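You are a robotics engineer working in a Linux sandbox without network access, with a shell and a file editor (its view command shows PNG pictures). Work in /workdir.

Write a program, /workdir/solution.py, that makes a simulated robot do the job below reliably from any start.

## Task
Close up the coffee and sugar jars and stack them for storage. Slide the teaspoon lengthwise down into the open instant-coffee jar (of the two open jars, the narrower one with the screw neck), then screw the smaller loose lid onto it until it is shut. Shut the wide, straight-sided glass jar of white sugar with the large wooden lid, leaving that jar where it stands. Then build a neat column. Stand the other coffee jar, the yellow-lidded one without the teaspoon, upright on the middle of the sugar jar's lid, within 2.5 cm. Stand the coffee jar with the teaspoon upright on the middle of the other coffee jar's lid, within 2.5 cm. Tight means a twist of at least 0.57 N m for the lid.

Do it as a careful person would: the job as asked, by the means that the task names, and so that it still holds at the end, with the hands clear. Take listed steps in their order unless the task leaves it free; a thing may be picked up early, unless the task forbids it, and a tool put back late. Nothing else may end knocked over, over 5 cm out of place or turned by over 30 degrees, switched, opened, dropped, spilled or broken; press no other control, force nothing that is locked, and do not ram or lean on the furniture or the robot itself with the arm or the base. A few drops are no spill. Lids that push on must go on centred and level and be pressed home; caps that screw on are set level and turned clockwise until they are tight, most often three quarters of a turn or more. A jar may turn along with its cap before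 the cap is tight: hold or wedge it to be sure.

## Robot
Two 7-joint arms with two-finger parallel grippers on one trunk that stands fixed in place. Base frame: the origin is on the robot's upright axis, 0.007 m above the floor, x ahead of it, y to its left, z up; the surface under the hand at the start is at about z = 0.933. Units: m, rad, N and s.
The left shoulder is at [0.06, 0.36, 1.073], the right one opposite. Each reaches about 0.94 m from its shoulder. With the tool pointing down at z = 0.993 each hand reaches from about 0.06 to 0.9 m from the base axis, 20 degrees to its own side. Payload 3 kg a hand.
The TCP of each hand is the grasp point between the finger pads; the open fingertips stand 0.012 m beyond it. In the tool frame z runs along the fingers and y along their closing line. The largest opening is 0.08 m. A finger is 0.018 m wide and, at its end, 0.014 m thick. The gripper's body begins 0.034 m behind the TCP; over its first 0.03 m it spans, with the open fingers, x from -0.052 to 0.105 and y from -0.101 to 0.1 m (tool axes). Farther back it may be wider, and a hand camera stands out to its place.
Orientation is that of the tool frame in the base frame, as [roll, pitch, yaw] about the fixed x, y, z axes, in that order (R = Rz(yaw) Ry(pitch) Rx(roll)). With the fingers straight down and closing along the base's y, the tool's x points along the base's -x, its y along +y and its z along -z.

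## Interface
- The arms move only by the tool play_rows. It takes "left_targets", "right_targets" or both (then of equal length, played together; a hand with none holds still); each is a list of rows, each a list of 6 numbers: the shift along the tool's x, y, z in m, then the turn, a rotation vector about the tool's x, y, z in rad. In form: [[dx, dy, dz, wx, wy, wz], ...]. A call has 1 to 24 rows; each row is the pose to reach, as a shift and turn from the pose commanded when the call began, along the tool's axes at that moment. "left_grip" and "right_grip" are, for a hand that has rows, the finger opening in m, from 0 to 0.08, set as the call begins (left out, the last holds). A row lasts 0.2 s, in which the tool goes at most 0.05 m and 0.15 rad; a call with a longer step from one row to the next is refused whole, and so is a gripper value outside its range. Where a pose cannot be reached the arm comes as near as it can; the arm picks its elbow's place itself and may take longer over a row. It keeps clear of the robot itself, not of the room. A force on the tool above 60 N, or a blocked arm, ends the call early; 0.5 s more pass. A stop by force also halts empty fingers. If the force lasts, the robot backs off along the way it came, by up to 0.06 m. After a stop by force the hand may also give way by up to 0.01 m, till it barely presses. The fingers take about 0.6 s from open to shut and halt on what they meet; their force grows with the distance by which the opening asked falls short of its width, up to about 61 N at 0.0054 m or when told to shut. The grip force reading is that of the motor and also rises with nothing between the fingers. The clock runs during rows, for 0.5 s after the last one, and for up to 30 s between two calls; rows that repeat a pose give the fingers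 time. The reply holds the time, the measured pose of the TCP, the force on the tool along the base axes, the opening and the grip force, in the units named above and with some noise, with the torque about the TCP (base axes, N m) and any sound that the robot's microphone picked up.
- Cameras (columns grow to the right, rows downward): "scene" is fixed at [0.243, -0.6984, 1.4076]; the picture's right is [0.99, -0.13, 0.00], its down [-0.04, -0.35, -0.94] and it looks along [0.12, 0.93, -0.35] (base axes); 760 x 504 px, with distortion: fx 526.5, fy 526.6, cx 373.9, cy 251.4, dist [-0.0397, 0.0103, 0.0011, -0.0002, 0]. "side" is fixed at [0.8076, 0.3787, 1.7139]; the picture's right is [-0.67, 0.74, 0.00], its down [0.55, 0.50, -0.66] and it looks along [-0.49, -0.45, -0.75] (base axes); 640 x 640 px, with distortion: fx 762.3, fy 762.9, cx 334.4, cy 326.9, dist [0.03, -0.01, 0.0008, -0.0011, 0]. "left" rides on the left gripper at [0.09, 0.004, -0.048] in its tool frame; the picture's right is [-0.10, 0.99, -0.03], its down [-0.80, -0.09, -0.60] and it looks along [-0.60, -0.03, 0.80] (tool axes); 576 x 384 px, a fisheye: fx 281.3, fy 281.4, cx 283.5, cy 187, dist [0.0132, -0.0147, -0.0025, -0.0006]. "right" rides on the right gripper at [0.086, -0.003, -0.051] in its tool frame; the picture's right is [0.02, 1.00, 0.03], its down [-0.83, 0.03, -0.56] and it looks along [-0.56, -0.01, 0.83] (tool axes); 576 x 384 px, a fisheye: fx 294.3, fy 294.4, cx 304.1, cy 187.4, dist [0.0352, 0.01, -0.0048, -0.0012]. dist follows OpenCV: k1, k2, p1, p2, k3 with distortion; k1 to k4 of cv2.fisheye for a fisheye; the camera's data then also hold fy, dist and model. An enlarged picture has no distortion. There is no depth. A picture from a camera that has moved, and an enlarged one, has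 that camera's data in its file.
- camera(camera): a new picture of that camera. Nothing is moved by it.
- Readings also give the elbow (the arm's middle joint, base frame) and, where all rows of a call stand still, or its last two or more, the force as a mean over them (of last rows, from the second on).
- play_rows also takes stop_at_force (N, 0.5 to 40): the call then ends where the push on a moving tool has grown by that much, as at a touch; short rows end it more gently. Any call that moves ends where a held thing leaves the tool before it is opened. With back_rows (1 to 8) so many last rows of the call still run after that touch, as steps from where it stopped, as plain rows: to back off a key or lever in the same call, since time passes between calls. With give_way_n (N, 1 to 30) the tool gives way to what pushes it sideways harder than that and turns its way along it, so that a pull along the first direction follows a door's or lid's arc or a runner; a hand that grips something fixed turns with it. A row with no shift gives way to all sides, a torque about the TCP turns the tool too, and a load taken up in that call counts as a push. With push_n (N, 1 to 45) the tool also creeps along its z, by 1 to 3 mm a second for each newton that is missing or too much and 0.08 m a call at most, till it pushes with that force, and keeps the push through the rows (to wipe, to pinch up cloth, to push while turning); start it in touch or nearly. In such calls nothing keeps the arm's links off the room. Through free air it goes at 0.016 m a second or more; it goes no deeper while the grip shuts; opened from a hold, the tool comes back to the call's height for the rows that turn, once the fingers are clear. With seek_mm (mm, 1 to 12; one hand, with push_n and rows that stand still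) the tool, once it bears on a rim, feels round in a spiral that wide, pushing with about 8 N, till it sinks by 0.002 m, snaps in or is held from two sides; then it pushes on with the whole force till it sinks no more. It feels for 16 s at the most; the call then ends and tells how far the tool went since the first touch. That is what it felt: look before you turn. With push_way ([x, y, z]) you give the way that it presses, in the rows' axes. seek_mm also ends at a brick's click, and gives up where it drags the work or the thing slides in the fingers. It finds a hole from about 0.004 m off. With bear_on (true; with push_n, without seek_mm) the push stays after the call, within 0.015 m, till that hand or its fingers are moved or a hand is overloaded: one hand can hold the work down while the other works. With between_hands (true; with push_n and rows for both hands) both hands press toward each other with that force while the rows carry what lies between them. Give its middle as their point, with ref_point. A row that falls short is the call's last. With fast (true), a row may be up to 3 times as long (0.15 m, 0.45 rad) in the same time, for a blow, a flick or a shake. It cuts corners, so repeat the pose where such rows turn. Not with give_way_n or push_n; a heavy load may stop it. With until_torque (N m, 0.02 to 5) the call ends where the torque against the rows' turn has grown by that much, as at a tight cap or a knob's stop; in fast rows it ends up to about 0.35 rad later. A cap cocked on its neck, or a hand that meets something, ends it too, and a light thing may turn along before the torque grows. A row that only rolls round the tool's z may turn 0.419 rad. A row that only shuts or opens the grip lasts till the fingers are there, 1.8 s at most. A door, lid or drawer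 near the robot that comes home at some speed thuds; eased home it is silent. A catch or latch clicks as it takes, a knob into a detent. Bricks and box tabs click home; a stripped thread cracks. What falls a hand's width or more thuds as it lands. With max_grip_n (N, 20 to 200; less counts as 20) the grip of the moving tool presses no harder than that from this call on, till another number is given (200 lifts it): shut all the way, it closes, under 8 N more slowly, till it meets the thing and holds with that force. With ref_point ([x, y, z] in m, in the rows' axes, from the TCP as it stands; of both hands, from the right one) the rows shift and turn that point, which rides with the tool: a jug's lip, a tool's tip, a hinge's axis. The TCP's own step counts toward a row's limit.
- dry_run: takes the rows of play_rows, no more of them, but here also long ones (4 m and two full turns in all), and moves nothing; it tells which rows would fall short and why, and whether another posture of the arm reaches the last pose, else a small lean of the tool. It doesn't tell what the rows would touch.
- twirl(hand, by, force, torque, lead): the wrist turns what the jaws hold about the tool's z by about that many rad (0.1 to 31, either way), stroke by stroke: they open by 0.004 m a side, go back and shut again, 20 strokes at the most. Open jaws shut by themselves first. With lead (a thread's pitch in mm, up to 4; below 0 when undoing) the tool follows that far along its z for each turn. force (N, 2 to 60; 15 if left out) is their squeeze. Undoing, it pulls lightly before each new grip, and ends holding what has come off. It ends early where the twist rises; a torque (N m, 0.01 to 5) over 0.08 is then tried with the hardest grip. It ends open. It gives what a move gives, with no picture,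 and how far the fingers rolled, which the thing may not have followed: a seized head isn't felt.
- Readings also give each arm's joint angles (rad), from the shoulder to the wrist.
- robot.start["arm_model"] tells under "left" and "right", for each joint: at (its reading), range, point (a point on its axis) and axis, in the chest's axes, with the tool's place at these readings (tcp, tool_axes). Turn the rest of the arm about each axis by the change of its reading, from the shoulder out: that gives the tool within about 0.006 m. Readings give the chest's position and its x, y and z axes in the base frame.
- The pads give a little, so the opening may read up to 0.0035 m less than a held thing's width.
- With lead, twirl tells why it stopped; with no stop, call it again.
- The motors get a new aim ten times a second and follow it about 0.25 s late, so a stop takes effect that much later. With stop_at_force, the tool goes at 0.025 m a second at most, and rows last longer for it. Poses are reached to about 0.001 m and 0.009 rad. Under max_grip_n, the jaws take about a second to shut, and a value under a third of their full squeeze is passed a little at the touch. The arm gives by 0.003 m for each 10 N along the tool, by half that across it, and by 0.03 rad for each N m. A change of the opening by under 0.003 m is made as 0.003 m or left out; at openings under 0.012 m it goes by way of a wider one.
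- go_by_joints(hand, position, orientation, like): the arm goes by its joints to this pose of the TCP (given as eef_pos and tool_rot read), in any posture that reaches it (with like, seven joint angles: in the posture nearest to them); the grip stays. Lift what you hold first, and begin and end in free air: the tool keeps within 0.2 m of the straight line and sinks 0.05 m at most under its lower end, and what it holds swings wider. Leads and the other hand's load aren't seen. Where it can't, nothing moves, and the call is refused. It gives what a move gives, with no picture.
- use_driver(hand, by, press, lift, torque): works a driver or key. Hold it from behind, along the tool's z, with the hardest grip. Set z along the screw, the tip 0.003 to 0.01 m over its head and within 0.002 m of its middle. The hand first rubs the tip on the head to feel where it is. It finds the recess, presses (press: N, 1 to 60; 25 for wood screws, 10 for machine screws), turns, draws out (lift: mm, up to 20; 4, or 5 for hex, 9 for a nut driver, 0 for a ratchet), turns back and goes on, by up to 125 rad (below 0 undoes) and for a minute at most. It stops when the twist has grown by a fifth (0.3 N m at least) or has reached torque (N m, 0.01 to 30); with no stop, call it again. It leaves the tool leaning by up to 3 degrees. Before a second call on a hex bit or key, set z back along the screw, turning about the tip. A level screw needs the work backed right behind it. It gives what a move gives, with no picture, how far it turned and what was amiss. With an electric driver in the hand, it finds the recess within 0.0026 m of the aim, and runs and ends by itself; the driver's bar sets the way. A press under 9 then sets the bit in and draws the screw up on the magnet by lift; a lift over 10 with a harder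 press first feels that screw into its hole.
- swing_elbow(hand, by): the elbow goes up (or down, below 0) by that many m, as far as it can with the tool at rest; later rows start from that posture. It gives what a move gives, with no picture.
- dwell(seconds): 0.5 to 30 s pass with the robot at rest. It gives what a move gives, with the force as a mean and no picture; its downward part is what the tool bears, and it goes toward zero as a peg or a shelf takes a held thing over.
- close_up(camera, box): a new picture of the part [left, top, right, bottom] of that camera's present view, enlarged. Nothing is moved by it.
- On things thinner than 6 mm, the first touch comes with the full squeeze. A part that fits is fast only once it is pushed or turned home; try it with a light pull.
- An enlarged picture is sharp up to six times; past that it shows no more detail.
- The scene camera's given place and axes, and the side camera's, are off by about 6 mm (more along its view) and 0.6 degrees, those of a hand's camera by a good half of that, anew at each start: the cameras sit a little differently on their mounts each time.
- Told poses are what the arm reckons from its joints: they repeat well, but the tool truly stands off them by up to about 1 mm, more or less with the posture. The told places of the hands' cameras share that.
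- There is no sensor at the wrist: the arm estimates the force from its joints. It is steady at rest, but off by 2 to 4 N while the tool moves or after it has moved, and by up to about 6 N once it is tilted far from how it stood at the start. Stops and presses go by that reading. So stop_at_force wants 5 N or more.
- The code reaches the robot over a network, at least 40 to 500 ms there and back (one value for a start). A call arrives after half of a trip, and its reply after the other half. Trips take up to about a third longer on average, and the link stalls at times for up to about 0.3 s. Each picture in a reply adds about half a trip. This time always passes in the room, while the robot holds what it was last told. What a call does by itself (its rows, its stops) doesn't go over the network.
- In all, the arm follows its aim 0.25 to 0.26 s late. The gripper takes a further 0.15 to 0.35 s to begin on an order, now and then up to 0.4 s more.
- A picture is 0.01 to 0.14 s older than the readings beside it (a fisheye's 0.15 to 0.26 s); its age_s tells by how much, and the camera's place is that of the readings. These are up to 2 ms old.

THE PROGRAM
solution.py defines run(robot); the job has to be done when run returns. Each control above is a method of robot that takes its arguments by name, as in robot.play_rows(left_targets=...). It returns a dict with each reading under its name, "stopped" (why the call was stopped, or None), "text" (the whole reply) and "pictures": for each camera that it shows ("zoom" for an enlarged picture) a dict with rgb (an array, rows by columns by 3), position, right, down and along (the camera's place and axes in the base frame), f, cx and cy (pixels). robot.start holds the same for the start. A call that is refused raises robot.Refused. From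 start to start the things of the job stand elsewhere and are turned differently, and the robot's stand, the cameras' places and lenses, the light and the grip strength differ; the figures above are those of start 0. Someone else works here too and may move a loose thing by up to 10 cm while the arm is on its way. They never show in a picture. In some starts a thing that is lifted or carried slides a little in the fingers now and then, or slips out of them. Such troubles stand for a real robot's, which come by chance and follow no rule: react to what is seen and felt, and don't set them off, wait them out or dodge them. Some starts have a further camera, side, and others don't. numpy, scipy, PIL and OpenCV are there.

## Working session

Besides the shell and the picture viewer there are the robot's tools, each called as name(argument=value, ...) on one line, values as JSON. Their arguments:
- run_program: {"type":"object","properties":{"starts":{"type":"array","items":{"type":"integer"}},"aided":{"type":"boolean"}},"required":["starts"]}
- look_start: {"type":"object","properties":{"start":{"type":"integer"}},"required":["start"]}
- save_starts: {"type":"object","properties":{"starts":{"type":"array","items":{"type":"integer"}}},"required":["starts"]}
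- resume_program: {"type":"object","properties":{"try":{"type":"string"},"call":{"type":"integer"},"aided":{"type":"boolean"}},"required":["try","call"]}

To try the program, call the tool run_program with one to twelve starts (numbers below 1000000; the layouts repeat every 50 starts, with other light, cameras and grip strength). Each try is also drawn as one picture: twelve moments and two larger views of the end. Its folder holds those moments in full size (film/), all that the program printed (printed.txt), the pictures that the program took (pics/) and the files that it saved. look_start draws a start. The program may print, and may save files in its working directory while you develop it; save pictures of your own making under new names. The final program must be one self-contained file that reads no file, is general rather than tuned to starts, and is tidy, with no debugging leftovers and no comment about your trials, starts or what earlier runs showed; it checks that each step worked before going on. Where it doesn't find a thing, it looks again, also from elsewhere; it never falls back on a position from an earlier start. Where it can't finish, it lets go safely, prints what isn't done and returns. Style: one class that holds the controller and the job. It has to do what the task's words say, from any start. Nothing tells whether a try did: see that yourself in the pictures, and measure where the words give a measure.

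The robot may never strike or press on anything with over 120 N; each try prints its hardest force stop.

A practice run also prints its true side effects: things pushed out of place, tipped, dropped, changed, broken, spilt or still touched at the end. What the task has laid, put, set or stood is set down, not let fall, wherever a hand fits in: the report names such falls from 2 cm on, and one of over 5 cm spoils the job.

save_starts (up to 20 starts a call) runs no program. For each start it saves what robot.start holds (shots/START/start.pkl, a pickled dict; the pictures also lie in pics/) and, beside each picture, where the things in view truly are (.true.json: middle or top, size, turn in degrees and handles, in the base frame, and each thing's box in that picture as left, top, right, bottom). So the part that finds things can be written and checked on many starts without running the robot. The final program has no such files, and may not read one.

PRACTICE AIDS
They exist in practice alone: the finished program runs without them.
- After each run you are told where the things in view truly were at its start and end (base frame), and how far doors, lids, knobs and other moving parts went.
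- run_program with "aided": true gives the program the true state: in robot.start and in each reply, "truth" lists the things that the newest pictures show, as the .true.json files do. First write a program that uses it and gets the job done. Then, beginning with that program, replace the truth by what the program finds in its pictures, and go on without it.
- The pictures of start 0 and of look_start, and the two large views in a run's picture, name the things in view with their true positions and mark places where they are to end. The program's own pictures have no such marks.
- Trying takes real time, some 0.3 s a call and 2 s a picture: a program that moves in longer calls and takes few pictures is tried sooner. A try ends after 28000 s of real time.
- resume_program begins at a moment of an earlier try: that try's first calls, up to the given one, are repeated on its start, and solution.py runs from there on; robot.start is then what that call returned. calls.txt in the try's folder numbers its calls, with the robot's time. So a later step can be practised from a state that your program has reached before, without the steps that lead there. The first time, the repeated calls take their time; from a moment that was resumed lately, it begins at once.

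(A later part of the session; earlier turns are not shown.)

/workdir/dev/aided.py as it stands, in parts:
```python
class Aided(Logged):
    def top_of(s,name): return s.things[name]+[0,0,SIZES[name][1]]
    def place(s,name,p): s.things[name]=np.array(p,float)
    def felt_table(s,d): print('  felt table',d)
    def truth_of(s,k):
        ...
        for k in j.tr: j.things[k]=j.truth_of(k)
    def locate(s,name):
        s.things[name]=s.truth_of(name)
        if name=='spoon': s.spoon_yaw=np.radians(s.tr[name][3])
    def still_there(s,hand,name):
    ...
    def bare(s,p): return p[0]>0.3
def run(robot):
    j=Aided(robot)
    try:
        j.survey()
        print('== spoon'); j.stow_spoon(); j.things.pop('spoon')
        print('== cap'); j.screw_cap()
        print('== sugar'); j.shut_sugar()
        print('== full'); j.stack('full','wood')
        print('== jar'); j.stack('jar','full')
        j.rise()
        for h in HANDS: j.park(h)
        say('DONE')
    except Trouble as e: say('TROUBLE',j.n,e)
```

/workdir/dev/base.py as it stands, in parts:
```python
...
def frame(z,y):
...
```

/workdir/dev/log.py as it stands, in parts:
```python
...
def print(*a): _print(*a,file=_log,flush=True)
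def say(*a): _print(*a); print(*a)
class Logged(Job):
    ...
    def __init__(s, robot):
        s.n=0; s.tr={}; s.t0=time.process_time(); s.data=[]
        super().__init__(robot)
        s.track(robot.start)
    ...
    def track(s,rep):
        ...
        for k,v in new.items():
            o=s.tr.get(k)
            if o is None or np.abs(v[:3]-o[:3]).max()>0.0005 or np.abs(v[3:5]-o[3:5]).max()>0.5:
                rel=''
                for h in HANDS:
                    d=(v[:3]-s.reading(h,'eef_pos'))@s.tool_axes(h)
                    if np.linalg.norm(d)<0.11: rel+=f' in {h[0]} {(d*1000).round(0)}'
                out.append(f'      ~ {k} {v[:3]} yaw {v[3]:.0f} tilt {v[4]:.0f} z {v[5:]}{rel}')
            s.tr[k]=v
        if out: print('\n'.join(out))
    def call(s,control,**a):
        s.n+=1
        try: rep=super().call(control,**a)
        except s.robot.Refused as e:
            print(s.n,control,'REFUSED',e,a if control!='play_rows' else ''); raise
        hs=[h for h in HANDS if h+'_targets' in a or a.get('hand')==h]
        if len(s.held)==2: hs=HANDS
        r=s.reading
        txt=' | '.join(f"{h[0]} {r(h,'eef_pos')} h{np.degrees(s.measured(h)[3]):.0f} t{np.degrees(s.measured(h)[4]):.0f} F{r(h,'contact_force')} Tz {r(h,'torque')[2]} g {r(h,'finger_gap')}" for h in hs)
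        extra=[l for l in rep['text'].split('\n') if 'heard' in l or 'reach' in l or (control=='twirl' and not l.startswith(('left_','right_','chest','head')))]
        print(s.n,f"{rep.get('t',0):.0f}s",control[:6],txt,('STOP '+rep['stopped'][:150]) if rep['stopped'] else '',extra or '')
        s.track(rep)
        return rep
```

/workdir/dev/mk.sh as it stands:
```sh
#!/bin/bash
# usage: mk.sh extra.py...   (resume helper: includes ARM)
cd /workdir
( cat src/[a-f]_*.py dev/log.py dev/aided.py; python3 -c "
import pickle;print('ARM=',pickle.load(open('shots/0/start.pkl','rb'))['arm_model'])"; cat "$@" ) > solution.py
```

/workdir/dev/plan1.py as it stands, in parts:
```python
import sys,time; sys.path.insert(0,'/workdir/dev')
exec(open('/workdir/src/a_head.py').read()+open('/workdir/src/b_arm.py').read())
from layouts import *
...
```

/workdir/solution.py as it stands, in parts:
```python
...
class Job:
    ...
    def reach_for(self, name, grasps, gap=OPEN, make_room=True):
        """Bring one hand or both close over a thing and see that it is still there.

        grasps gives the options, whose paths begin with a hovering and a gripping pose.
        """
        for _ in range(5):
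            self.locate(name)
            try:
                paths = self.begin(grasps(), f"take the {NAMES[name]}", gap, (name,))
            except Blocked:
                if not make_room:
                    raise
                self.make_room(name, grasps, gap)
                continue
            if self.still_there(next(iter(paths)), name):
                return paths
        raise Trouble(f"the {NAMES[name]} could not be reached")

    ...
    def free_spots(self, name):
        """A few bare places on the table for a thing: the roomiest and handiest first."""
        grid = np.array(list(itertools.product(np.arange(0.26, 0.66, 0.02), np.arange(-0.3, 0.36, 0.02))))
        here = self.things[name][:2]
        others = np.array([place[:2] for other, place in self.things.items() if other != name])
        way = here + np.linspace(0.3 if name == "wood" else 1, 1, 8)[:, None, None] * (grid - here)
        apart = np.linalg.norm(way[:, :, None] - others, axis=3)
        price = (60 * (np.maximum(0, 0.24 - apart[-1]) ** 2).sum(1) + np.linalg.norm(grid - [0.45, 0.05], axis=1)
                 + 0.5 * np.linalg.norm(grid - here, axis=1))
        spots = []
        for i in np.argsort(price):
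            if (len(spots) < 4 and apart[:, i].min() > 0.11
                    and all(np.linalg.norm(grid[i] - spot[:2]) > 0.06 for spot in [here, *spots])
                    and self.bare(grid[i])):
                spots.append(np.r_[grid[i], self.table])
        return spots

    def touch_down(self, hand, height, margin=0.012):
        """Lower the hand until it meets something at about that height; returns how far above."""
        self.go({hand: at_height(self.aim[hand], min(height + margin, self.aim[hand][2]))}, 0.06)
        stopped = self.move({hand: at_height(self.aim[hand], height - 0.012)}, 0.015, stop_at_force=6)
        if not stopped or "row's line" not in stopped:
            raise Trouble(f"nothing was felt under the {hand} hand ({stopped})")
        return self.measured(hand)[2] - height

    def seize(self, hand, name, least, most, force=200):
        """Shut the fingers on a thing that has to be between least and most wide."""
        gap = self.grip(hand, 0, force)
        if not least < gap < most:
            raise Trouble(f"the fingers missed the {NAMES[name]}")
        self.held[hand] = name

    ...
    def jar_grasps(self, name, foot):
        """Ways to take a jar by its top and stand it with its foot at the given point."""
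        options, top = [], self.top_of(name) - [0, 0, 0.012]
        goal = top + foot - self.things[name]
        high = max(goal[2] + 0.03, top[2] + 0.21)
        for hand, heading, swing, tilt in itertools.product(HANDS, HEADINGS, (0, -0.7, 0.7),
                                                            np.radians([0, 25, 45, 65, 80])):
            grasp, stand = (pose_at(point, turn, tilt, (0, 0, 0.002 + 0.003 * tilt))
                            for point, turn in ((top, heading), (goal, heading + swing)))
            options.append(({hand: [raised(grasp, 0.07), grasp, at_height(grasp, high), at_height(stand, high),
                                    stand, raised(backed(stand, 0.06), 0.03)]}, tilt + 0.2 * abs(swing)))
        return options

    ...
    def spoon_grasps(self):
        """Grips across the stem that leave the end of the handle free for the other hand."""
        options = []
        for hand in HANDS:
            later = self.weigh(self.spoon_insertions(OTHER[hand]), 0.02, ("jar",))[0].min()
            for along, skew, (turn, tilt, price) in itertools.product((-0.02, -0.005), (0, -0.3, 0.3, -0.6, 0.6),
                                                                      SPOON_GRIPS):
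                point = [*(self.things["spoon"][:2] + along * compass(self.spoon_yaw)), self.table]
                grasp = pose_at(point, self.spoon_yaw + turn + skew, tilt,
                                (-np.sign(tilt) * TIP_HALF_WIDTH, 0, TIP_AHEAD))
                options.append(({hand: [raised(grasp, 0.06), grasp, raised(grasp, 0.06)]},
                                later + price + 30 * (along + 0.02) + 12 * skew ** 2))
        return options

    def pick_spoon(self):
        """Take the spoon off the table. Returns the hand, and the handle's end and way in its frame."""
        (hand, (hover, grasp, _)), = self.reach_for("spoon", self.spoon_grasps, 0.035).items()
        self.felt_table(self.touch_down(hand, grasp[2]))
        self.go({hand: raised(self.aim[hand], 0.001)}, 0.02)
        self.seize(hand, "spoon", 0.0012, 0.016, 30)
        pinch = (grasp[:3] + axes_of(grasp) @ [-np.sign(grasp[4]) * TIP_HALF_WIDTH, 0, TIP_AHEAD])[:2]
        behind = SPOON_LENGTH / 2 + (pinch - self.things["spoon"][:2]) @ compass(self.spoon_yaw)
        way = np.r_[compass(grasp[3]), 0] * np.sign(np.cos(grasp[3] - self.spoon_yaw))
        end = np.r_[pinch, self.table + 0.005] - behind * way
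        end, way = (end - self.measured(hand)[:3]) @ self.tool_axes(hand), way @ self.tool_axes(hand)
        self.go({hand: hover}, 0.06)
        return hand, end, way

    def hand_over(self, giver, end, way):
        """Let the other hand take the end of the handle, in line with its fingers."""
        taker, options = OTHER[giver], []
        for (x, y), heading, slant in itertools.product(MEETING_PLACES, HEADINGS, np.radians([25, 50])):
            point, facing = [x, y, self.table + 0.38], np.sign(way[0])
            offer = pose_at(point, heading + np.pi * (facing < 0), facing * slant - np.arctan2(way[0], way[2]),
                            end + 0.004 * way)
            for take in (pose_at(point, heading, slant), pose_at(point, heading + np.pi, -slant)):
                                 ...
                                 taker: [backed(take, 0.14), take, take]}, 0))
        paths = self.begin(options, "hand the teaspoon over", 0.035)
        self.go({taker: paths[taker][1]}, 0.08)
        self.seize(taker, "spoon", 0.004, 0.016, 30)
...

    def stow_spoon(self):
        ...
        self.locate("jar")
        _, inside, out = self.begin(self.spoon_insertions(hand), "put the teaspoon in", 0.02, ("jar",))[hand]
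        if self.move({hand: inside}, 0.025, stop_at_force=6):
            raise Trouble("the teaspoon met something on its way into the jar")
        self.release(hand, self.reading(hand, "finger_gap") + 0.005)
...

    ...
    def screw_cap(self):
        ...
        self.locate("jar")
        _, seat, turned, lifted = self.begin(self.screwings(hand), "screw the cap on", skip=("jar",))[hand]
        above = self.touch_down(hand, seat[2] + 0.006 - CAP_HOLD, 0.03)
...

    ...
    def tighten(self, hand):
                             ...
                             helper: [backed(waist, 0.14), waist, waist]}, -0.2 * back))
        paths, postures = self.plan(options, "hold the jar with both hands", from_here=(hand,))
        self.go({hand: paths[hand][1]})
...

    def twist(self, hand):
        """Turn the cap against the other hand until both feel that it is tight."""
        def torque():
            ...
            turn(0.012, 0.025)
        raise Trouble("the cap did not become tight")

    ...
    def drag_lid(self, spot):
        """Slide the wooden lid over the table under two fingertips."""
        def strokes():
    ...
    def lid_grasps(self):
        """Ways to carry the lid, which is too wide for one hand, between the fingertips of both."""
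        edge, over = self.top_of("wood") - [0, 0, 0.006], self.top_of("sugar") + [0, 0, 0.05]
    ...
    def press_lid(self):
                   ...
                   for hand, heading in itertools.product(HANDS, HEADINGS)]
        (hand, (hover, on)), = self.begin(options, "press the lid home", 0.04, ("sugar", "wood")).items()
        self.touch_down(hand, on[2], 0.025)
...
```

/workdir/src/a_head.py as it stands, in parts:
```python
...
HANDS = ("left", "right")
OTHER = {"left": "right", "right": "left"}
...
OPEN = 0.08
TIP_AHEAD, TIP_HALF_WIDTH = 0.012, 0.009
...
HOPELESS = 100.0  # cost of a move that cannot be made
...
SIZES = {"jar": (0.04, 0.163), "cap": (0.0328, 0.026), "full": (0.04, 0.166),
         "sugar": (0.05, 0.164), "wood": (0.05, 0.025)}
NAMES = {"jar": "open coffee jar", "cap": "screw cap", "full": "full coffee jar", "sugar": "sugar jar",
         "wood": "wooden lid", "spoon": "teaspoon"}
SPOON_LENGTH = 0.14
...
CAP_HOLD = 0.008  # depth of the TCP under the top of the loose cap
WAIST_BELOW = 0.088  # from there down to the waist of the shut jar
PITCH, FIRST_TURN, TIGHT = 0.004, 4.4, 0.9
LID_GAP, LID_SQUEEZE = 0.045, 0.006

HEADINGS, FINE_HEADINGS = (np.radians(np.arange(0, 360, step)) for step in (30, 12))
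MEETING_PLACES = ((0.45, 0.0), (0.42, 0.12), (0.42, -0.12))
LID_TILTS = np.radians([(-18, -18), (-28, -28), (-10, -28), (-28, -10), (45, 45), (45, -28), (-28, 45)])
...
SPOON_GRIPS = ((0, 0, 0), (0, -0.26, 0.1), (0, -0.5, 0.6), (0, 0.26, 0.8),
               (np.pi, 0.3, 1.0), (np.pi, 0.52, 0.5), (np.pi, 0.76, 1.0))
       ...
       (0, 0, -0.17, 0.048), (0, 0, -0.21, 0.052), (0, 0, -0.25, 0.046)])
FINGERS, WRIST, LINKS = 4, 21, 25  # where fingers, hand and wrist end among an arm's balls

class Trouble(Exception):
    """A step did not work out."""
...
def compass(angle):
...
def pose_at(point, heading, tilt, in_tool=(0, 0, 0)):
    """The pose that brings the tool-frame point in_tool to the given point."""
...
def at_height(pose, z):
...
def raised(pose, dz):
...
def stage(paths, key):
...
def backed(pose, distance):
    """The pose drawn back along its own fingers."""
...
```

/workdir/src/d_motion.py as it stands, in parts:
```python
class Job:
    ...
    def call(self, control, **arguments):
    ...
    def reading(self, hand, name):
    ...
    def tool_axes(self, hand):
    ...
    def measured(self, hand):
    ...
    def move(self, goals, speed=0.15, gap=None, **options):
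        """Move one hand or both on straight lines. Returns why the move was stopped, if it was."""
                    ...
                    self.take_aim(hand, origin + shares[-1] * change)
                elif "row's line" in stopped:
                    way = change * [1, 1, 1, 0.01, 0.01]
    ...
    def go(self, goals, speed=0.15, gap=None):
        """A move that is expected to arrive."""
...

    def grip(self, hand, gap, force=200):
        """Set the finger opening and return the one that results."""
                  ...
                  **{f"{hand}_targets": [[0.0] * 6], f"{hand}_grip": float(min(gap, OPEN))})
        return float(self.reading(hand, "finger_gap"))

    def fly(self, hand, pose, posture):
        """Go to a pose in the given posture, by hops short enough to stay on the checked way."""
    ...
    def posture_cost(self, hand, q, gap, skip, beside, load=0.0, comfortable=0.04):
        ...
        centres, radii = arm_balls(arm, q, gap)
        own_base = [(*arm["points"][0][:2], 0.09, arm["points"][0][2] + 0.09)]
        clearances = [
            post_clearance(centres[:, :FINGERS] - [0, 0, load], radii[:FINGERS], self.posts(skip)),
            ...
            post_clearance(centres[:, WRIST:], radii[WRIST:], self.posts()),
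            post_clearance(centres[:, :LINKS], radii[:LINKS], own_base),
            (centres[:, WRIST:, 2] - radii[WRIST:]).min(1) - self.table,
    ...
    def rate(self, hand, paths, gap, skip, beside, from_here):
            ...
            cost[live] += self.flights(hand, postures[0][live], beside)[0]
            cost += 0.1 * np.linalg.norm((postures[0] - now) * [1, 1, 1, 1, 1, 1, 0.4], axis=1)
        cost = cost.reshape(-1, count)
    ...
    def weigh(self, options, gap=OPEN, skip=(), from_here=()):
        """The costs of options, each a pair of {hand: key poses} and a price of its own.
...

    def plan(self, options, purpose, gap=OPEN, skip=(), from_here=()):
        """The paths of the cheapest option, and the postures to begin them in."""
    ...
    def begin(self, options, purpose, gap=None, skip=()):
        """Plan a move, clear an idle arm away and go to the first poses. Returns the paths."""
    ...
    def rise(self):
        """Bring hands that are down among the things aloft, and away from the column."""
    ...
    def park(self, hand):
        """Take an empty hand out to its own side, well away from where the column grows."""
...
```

```bash
cd /workdir && python3 - <<'EOF'
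s=open('src/d_motion.py').read()
s=s.replace("""        own_base = [(*arm["points"][0][:2], 0.09, arm["points"][0][2] + 0.09)]
""","""        body = [(*arm["points"][0][:2], 0.09, arm["points"][0][2] + 0.09), MAST]
""").replace("radii[:LINKS], own_base)","radii[:LINKS], body)")
s=s.replace("cost += 0.1 * np.linalg.norm((postures[0] - now)","cost += 0.25 * np.linalg.norm((postures[0] - now)")
s=s.replace('''    def grip(self, hand, gap, force=200):''','''    def feel(self, hand):
        """The force and the torque on a hand at rest, as six numbers."""
        self.call("dwell", seconds=0.6)
        return np.r_[self.reading(hand, "contact_force"), self.reading(hand, "torque")]

    def grip(self, hand, gap, force=200):''')
s=s.replace('''    def plan(self, options, purpose, gap=OPEN, skip=(), from_here=()):''','''    def plan(self, options, purpose, gap=OPEN, skip=(), from_here=()):''')
open('src/d_motion.py','w').write(s)
s=open('src/a_head.py').read()
s=s.replace("FINGERS, WRIST, LINKS","MAST = (0.0, 0.0, 0.09, 2.0)\nFINGERS, WRIST, LINKS").replace("LID_GAP, LID_SQUEEZE = 0.045, 0.006","LID_GAP, LID_SQUEEZE = 0.05, 0.008").replace("PITCH, FIRST_TURN, TIGHT = 0.004, 4.4, 0.9","PITCH, STROKE, TIGHT = 0.004, 3.8, 0.9")
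open('src/a_head.py','w').write(s)
EOF
cat > src/f_job.py <<'EOF'
    # ------------------------------------------------------------ taking and setting down

    def reach_for(self, name, grasps, gap=OPEN, make_room=True):
        """Bring one hand or both close over a thing and see that it is still there.

        grasps gives the options, whose paths begin with a hovering and a gripping pose.
        """
        for turn in range(6):
            self.locate(name)
            if make_room and turn < 3 and self.make_room(name, grasps, gap):
                continue
            paths = self.begin(grasps(), f"take the {NAMES[name]}", gap, (name,))
            if self.still_there(next(iter(paths)), name):
                return paths
        raise Trouble(f"the {NAMES[name]} does not stay where it was seen")

    def make_room(self, name, grasps, gap):
        """If a thing is hard to get at, move a coffee jar or the wooden lid. Tells whether it did."""
        self.rise()
        cost = min(self.weigh(grasps(), gap, (name,))[0].min(), HOPELESS / 2)
        if cost < 8:
            return False
        jars = sorted((other for other in ("jar", "full") if other != name and self.on_table(other)),
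                      key=lambda other: np.linalg.norm(self.things[other] - self.things[name]))
        moves = []
        for other in ["wood"] * (name == "wood") + jars:
            was = self.things[other]
            for rank, spot in enumerate(self.free_spots(other)):
                self.things[other] = spot
                moves.append((self.weigh(grasps(), gap, (name,))[0].min() + 0.4 * rank, other, spot))
            self.things[other] = was
        for after, other, spot in sorted(moves, key=lambda move: move[0]):
            if after < cost - 3:
                with contextlib.suppress(Blocked):
                    self.drag_lid(spot) if other == "wood" else self.carry(other, spot, make_room=False)
                    return True
        return False

    def on_table(self, name):
        return self.things[name][2] < self.table + 0.05

    def free_spots(self, name):
        """A few bare places on the table for a thing: the roomiest and handiest first."""
        grid = np.array(list(itertools.product(np.arange(0.26, 0.66, 0.02), np.arange(-0.3, 0.36, 0.02))))
        here = self.things[name][:2]
        others = np.array([place[:2] for other, place in self.things.items() if other != name])
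        way = here + np.linspace(0.3 if name == "wood" else 1, 1, 8)[:, None, None] * (grid - here)
        apart = np.linalg.norm(way[:, :, None] - others, axis=3)
        price = (60 * (np.maximum(0, 0.24 - apart[-1]) ** 2).sum(1) + np.linalg.norm(grid - [0.45, 0.05], axis=1)
                 + 0.5 * np.linalg.norm(grid - here, axis=1))
        spots = []
        for i in np.argsort(price):
            if (len(spots) < 4 and apart[:, i].min() > 0.11
                    and all(np.linalg.norm(grid[i] - spot[:2]) > 0.06 for spot in [here, *spots])
                    and self.bare(grid[i])):
                spots.append(np.r_[grid[i], self.table])
        return spots

    def touch_down(self, hand, height, margin=0.012):
        """Lower the hand until it meets something at about that height; returns how far above."""
        if self.aim[hand][2] > height + margin:
            self.go({hand: at_height(self.aim[hand], height + margin)}, 0.06)
        stopped = self.move({hand: at_height(self.aim[hand], height - 0.012)}, 0.015, stop_at_force=6)
        if not stopped or "row's line" not in stopped:
            raise Trouble(stopped or f"nothing was felt under the {hand} hand")
        return self.measured(hand)[2] - height

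    def seize(self, hand, name, least, most, force=200):
        """Shut the fingers on a thing that has to be between least and most wide."""
        before = self.reading(hand, "finger_gap")
        if not least < self.grip(hand, 0, force) < most:
            self.grip(hand, before)
            raise Trouble(f"the fingers missed the {NAMES[name]}")
        self.held[hand] = name

    def release(self, hand, gap=OPEN):
        """Loosen the fingers, and then open them."""
        if gap > self.grip(hand, self.reading(hand, "finger_gap") + 0.005):
            self.grip(hand, gap)
        self.held.pop(hand, None)

    def jar_grasps(self, name, foot):
        """Ways to take a jar by its top and stand it with its foot at the given point."""
        options, top = [], self.top_of(name) - [0, 0, 0.012]
        goal = top + foot - self.things[name]
        high = max(goal[2] + 0.03, top[2] + 0.21 * self.on_table(name))
        for hand, heading, swing, tilt in itertools.product(HANDS, HEADINGS, (0, -0.7, 0.7),
                                                            np.radians([0, 25, 45, 65, 80])):
            grasp, stand = (pose_at(point, turn, tilt, (0, 0, 0.002 + 0.003 * tilt))
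                            for point, turn in ((top, heading), (goal, heading + swing)))
            options.append(({hand: [raised(grasp, 0.07), grasp, at_height(grasp, high), at_height(stand, high),
                                    stand, raised(backed(stand, 0.06), 0.03)]}, tilt + 0.2 * abs(swing)))
        return options

    def carry(self, name, foot, make_room=True):
        (hand, path), = self.reach_for(name, lambda: self.jar_grasps(name, foot), OPEN, make_room).items()
        _, grasp, lifted, over, stand, away = path
        self.go({hand: grasp}, 0.05)
        self.seize(hand, name, 0.054, 0.072)
        self.go({hand: raised(grasp, 0.02)}, 0.05)
        self.go({hand: lifted})
        self.go({hand: over}, 0.12)
        self.touch_down(hand, stand[2], 0.025)
        self.release(hand)
        self.place(name, foot)
        self.go({hand: away}, 0.06)

    def put_back(self, hand):
        """Set what hangs under the hand down where it came from."""
        name, here, options = self.held[hand], self.aim[hand], []
        top = self.things[name] + [0, 0, SIZES[name][1] - 0.008 if name in SIZES else 0.014]
        high = max(here[2], top[2] + 0.195)
        for swing in np.arange(-3, 3.1, 0.25):
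            stand = pose_at(top, here[3] + swing, here[4])
            options.append(({hand: [here, at_height(here, high), at_height(stand, top[2] + 0.195), stand,
                                    raised(stand, 0.06)]}, 0.1 * abs(swing)))
        _, up, over, stand, away = self.plan(options, f"put the {NAMES[name]} down", from_here=(hand,))[0][hand]
        self.go({hand: up}, 0.1)
        self.go({hand: over})
        self.touch_down(hand, stand[2], 0.025)
        self.release(hand)
        self.go({hand: away}, 0.06)

    # ------------------------------------------------------------ the teaspoon

    def spoon_insertions(self, hand):
        x, y, rim = self.top_of("jar")
        return [({hand: [[x, y, rim + height, heading, 0] for height in (SPOON_LENGTH + 0.015, -0.01, 0.05)]}, 0)
                for heading in HEADINGS]

    def spoon_grasps(self):
        """Grips across the stem that leave the end of the handle free for the other hand."""
        options = []
        for hand in HANDS:
            later = self.weigh(self.spoon_insertions(OTHER[hand]), 0.02, ("jar",))[0].min()
            for along, (turn, tilt, price) in itertools.product((-0.02, -0.012, -0.004), SPOON_GRIPS):
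                point = [*(self.things["spoon"][:2] + along * compass(self.spoon_yaw)), self.table]
                grasp = pose_at(point, self.spoon_yaw + turn, tilt, (-np.sign(tilt) * TIP_HALF_WIDTH, 0, TIP_AHEAD))
                options.append(({hand: [raised(grasp, 0.06), grasp, raised(grasp, 0.06)]},
                                later + price + 60 * (along + 0.02)))
        return options

    def pick_spoon(self):
        """Take the spoon off the table. Returns the hand, and the handle's end and way in its frame."""
        (hand, (hover, grasp, _)), = self.reach_for("spoon", self.spoon_grasps, 0.035).items()
        self.felt_table(self.touch_down(hand, grasp[2]))
        self.go({hand: raised(self.aim[hand], 0.001)}, 0.02)
        self.seize(hand, "spoon", 0.003, 0.016, 40)
        way = np.r_[compass(self.spoon_yaw), 0]
        end = np.r_[self.things["spoon"][:2], self.table + 0.005] - SPOON_LENGTH / 2 * way
        end, way = (end - self.measured(hand)[:3]) @ self.tool_axes(hand), way @ self.tool_axes(hand)
        self.go({hand: hover}, 0.06)
        return hand, end, way

    def hand_over(self, giver, end, way):
        """Let the other hand take the end of the handle, in line with its fingers."""
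        taker, options = OTHER[giver], []
        for (x, y), heading, slant in itertools.product(MEETING_PLACES, HEADINGS, np.radians([25, 50])):
            point, facing = [x, y, self.table + 0.38], np.sign(way[0])
            offer = pose_at(point, heading + np.pi * (facing < 0), facing * slant - np.arctan2(way[0], way[2]),
                            end + 0.004 * way)
            for take in (pose_at(point, heading, slant), pose_at(point, heading + np.pi, -slant)):
                options.append(({giver: [offer, offer, backed(offer, 0.1)],
                                 taker: [backed(take, 0.14), take, take]}, 0))
        paths = self.begin(options, "hand the teaspoon over", 0.035)
        self.go({taker: paths[taker][1]}, 0.08)
        self.seize(taker, "spoon", 0.004, 0.016, 40)
        self.release(giver, 0.035)
        self.go({giver: paths[giver][2]})
        return taker

    def stow_spoon(self):
        hand = self.hand_over(*self.pick_spoon())
        self.locate("jar")
        _, inside, out = self.begin(self.spoon_insertions(hand), "put the teaspoon in", 0.02, ("jar",))[hand]
        if self.move({hand: inside}, 0.025, stop_at_force=6):
            raise Trouble("the teaspoon met something on its way into the jar")
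        self.release(hand, 0)
        self.go({hand: out}, 0.04)
        del self.things["spoon"]

    # ------------------------------------------------------------ the screw cap

    def screwings(self, hand):
        x, y, rim = self.top_of("jar")
        return [({hand: [[x, y, rim + height, heading - turn, 0]
                         for height, turn in ((0.06, 0), (0.006 - CAP_HOLD, 0), (0, STROKE), (0.19, STROKE))]}, 0)
                for heading in FINE_HEADINGS]

    def cap_grasps(self):
        options = []
        for hand in HANDS:
            later = self.weigh(self.screwings(hand), OPEN, ("jar",))[0].min()
            for heading in FINE_HEADINGS:
                grasp = pose_at(self.top_of("cap") - [0, 0, CAP_HOLD], heading, 0)
                options.append(({hand: [raised(grasp, 0.07), grasp, raised(grasp, 0.07)]}, later))
        return options

    def seat_cap(self, hand, seat):
        """Lower the cap over the neck. Where it lands on the rim, the torque tells which way it is off."""
        for _ in range(14):
            if self.touch_down(hand, seat[2], 0.03) < 0.008:
                return
            on_rim = self.aim[hand]
            light = self.feel(hand)
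            self.go({hand: raised(on_rim, -0.005)}, 0.02)
            twist = (self.feel(hand) - light)[3:]
            self.go({hand: raised(on_rim, 0.002)}, 0.02)
            self.go({hand: on_rim + [*(0.0008 * compass(np.arctan2(twist[0], -twist[1]))), 0.002, 0, 0]})
        raise Trouble("the cap did not drop over the neck")

    def screw_cap(self):
        """Put the cap on and screw it down until the jar turns along with it."""
        (hand, (hover, grasp, _)), = self.reach_for("cap", self.cap_grasps).items()
        self.go({hand: grasp}, 0.05)
        self.seize(hand, "cap", 0.058, 0.072)
        self.go({hand: hover}, 0.06)
        self.locate("jar")
        self.seat_cap(hand, self.begin(self.screwings(hand), "screw the cap on", skip=("jar",))[hand][1])
        sunk = 0.0
        for stroke in range(2):
            if stroke:
                self.release(hand)
                self.go({hand: self.aim[hand] + [0, 0, -0.002, STROKE, 0]}, 0.2)
                self.seize(hand, "cap", 0.058, 0.072)
            self.go({hand: raised(self.aim[hand], -0.0035)}, 0.02)
            sunk += self.measured(hand)[2]
            self.go({hand: self.aim[hand] - [0, 0, PITCH * STROKE / (2 * np.pi), STROKE, 0]})
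            sunk -= self.measured(hand)[2]
            self.go({hand: at_height(self.aim[hand], self.measured(hand)[2])}, 0.02)
        print("sunk", sunk)
        if sunk < 0.0015:
            raise Trouble("the thread did not take")
        self.held[hand] = "jar"
        del self.things["cap"]

    def tighten_cap(self):
        """Lift the jar by its cap, take its waist with the other hand and twist the cap tight."""
        if not self.held:
            (hand, path), = self.reach_for("jar", lambda: self.screwings("left") + self.screwings("right")).items()
            self.go({hand: raised(path[1], -0.005)}, 0.05)
            self.go({hand: self.aim[hand] - [0, 0, 0, STROKE, 0]}, 0.2)
            self.seize(hand, "jar", 0.058, 0.072)
        (hand,), options = self.held, []
        self.go({hand: raised(self.aim[hand], 0.02)}, 0.05)
        self.go({hand: raised(self.aim[hand], 0.175)})
        helper, here = OTHER[hand], self.aim[hand]
        for (x, y), back, side in itertools.product(MEETING_PLACES, np.arange(0.3, 4, 0.3), (0, np.pi)):
            top = np.array([x, y, self.table + 0.40, here[3] + back, 0])
            waist = pose_at(top[:3] - [0, 0, WAIST_BELOW], top[3] + side, -np.pi / 2, (0, 0, 0.007))
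            options.append(({hand: [here, top, top - [0, 0, 0, 1.2, 0]],
                             helper: [backed(waist, 0.14), waist, waist]}, 0))
        paths, postures = self.plan(options, "hold the jar with both hands", from_here=(hand,))
        self.go({hand: paths[hand][1]})
        away, waist, _ = paths[helper]
        self.fly(helper, away, postures[helper])
        self.go({helper: waist}, 0.06, OPEN)
        self.seize(helper, "jar", 0.066, 0.079)
        self.twist(hand)
        self.release(helper)
        self.go({helper: away}, 0.08)
        self.park(helper)
        self.put_back(hand)

    def twist(self, hand):
        """Turn the cap against the other hand until both feel that it is tight."""
        def torque():
            return (self.feel(hand)[5] - self.reading(OTHER[hand], "torque")[2]) / 2

        def turn(angle, **options):
            return self.move({hand: self.aim[hand] - [0, 0, PITCH * angle / (2 * np.pi), angle, 0]}, 0.03, **options)

        start = self.aim[hand]
        for _ in range(6):
            slack = torque()
            if turn(1.0, until_torque=0.35):
                for _ in range(12):
                    turn(0.01)
                    print("torque", torque() - slack)
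                    if torque() - slack > TIGHT:
                        return
            self.grip(hand, OPEN)
            self.go({hand: start})
            self.grip(hand, 0)
        raise Trouble("the cap did not become tight")

    # ------------------------------------------------------------ the wooden lid

    def drag_lid(self, spot):
        """Slide the wooden lid over the table under two fingertips."""
        def strokes():
            level = self.top_of("wood")[2] + TIP_AHEAD
            keys = [(self.things["wood"], 0.06), (self.things["wood"], 0), (spot, 0), (spot, 0.06)]
            return [({hand: [[*place[:2], level + up, heading, 0] for place, up in keys]}, 0)
                    for hand, heading in itertools.product(HANDS, FINE_HEADINGS)]

        (hand, (_, on, there, away)), = self.reach_for("wood", strokes, LID_GAP, make_room=False).items()
        level = on[2] + self.touch_down(hand, on[2]) - 0.003
        self.go({hand: at_height(on, level)}, 0.02)
        self.go({hand: at_height(there, level)}, 0.05)
        self.go({hand: away}, 0.06)
        self.place("wood", spot)

    def lid_grasps(self):
        """Ways to carry the lid, which is too wide for one hand, between the fingertips of both."""
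        edge, over = self.top_of("wood") - [0, 0, 0.007], self.top_of("sugar") + [0, 0, 0.05]
        reach = np.sqrt(SIZES["wood"][0] ** 2 - (LID_GAP / 2) ** 2)
        keys = [(edge + [0, 0, 0.07], 0, 0.012), (edge, 0, 0.012), (edge, 0, -LID_SQUEEZE),
                (np.r_[edge[:2], over[2]], 0, -LID_SQUEEZE), (over, 1, -LID_SQUEEZE), (over, 1, 0.03)]
        options = []
        for bearing, tilts, swing in itertools.product(np.radians(np.arange(-190, 11, 10)), LID_TILTS, (0, -0.6, 0.6)):
            paths = {hand: [] for hand in HANDS}
            for (point, arrived, out), (hand, tilt) in itertools.product(keys, zip(HANDS, tilts)):
                inward = bearing + np.pi * (hand == "right") + swing * arrived
                paths[hand].append(pose_at(point - (reach + out) * np.r_[compass(inward), 0], inward + np.pi * (tilt < 0),
                                           tilt, (np.sign(tilt) * TIP_HALF_WIDTH, 0, TIP_AHEAD)))
            options.append((paths, abs(swing) + (tilts[0] != tilts[1])))
        return options

    def lay_lid(self):
        self.locate("sugar")
        paths = self.reach_for("wood", self.lid_grasps, LID_GAP)

        def hold(key, up, speed):
            self.go({hand: raised(pose, up) for hand, pose in stage(paths, key).items()}, speed)
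            return np.linalg.norm((self.reading("left", "contact_force") - self.reading("right", "contact_force"))[:2]) / 2

        hold(1, 0, 0.05)
        for key, up, speed in ((2, 0, 0.02), (2, 0.02, 0.04), (3, 0, 0.1), (4, 0, 0.1), (4, -0.02, 0.05)):
            if hold(key, up, speed) < 7:
                raise Trouble("the wooden lid is not between the hands")
        hold(4, -0.038, 0.015)
        hold(5, -0.038, 0.03)
        self.place("wood", self.top_of("sugar") - [0, 0, 0.009])
        hold(5, 0, 0.1)

    def press_lid(self):
        """Feel whether the lid lies level, and if so press it home. Otherwise returns its high side."""
        top = self.top_of("wood") + [0, 0, TIP_AHEAD]
        ways = compass(np.radians([60, 180, 300]))
        points = np.vstack([top + 0.033 * np.c_[ways, np.zeros(3)], top])
        options = [({hand: [pose_at(point + [0, 0, 0.02], heading, 0) for point in points]}, 0)
                   for hand, heading in itertools.product(HANDS, HEADINGS)]
        (hand, path), = self.begin(options, "press the lid home", 0.004, ("sugar", "wood")).items()
        heights = []
        for hover in path:
            self.go({hand: at_height(self.aim[hand], hover[2])})
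            self.go({hand: hover})
            heights.append(self.touch_down(hand, top[2], 0.02))
        print("heights", np.array(heights))
        level = np.ptp(heights) < 0.002 and max(heights) < 0.006
        if level:
            self.go({hand: raised(self.aim[hand], -0.018)}, 0.012)
        self.go({hand: raised(path[-1], 0.02)}, 0.05)
        return None if level else np.arctan2(*(heights[:3] @ ways)[::-1])

    def nudge_lid(self, side):
        """Push the lid from that side until it is flush with the jar's wall."""
        gap, rim = 0.06, self.top_of("sugar")
        flush = np.sqrt(SIZES["wood"][0] ** 2 - (gap / 2) ** 2) + TIP_HALF_WIDTH - 0.0015
        keys = ((0.025, 0.06), (0.025, 0.01), (0, 0.01), (0.015, 0.01), (0.015, 0.06))
        options = [({hand: [pose_at(rim + [*((flush + out) * compass(side + off)), up], side + off + turn, 0)
                            for out, up in keys]}, 10 * abs(off))
                   for hand, off, turn in itertools.product(HANDS, (0, -0.3, 0.3), (0, np.pi))]
        (hand, path), = self.begin(options, "centre the wooden lid", gap, ("sugar", "wood")).items()
        for pose, speed in zip(path[1:], (0.05, 0.01, 0.03, 0.1)):
            self.go({hand: pose}, speed)

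    def shut_sugar(self):
        if self.on_table("wood"):
            self.lay_lid()
        for _ in range(5):
            high_side = self.press_lid()
            if high_side is None:
                return
            self.nudge_lid(high_side)
        raise Trouble("the wooden lid does not lie level")

    # ------------------------------------------------------------ the column

    def stack(self, name, base):
        self.locate(base)
        self.carry(name, self.top_of(base))

    # ------------------------------------------------------------ the whole job

    def recover(self):
        """After a mishap: draw the empty hands clear and set down what is still held."""
        for hand in HANDS:
            if self.reading(hand, "finger_gap") < (0.0012 if self.held.get(hand) == "spoon" else 0.05):
                self.held.pop(hand, None)
        if len(self.held) == 2:
            self.release(list(self.held)[1])
        for hand in set(HANDS) - set(self.held) - self.parked:
            pose = self.aim[hand]
            self.move({hand: backed(pose, 0.1) if self.held else raised(pose, 0.06)}, 0.06)
        for hand in list(self.held):
            self.park(OTHER[hand])
            self.put_back(hand)

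    def run(self):
        steps = [("finding the things", self.survey),
                 ("putting the teaspoon into the coffee jar", self.stow_spoon),
                 ("screwing the cap on", self.screw_cap),
                 ("tightening the cap", self.tighten_cap),
                 ("shutting the sugar jar", self.shut_sugar),
                 ("standing the full coffee jar on the sugar jar", lambda: self.stack("full", "wood")),
                 ("standing the jar with the teaspoon on top", lambda: self.stack("jar", "full"))]
        failures = 0
        while steps and failures < 5:
            try:
                steps[0][1]()
                steps, failures = steps[1:], 0
            except (Trouble, self.robot.Refused) as trouble:
                say(f"Trouble {self.n} while {steps[0][0]}: {trouble}")
                failures += 1
                with contextlib.suppress(Trouble, self.robot.Refused):
                    self.recover()
        with contextlib.suppress(Trouble, self.robot.Refused):
            self.rise()
            for hand in HANDS:
                self.park(hand)
        say("Not done: " + "; ".join(what for what, _ in steps) if steps else "The job is done.")
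EOF
python3 - <<'EOF'
s=open('/workdir/dev/aided.py').read()
s=s[:s.index("def run(robot):")]+"def run(robot):\n    Aided(robot).run()\n"
s=s.replace("    def locate(s,name):\n","    def locate(s,name):\n        s.rise()\n")
open('/workdir/dev/aided.py','w').write(s)
s=open('/workdir/dev/log.py').read()
s=s.replace("            s.tr[k]=v\n","""            s.tr[k]=v
            for h in HANDS:
                d=(v[:3]-s.reading(h,'eef_pos'))@s.tool_axes(h); key=(k,h)
                if s.held.get(h)==k or (k=='wood' and np.linalg.norm(d)<0.07 and np.linalg.norm(s.reading(h,'contact_force')[:2])>7):
                    if key in s.inhand and np.linalg.norm(d-s.inhand[key])>0.0022: say(f'  slide {s.n} {k} {h[0]} {((d-s.inhand[key])*1000).round(0)} tilt {v[4]:.0f} h {v[5]-s.table:.2f}')
                    s.inhand[key]=d
                else: s.inhand.pop(key,None)
            if o is not None and np.linalg.norm(v[:2]-o[:2])>0.004 and k in s.things and k not in s.held.values() and not (k=='wood' and any(a=='wood' for a,b in s.inhand)):
                say(f'  moved {s.n} {k} {((v-o)[:3]*1000).round(0)} yaw {v[3]-o[3]:.0f} tilt {v[4]:.0f} hands {[round(float(np.linalg.norm(o[:3]-s.reading(h,"eef_pos"))),2) for h in HANDS]}')
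""").replace("s.n=0; s.tr={};","s.n=0; s.tr={}; s.inhand={};")
s=s.replace("extra=[l for l","for l in rep['text'].split('\\n'):\n            if 'heard' in l: say('  ',s.n,l)\n        extra=[l for l")
open('/workdir/dev/log.py','w').write(s)
EOF
cat > dev/r3.py <<'EOF'
class Off(Aided):
    def lay_lid(s):
        s.off=True; Aided.lay_lid(s); s.off=False; s.things['sugar']=s.truth_of('sugar'); s.place("wood", s.top_of("sugar") - [0, 0, 0.009])
    def locate(s,name):
        Aided.locate(s,name)
        if name=='sugar' or (name=='jar' and 'cap' in s.held.values()):
            rng=np.random.default_rng(int(s.things[name][0]*1e3)); o=np.r_[rng.uniform(0.001,0.0039)*compass(rng.uniform(0,7)),0]
            s.things[name]=s.things[name]+o; say('  offset',name,(o*1000).round(1))
    def nudge_lid(s,a): say('  nudge',np.degrees(a).round(),((s.tr['wood']-s.tr['sugar'])[:2]*1000).round(),s.tr['wood'][4]); Aided.nudge_lid(s,a)
    def seat_cap(s,*a): n=s.n; Aided.seat_cap(s,*a); say('  pecks',(s.n-n)//6)
def run(robot): Off(robot).run()
EOF
dev/mk.sh dev/r3.py
```

```text
(no output)
```

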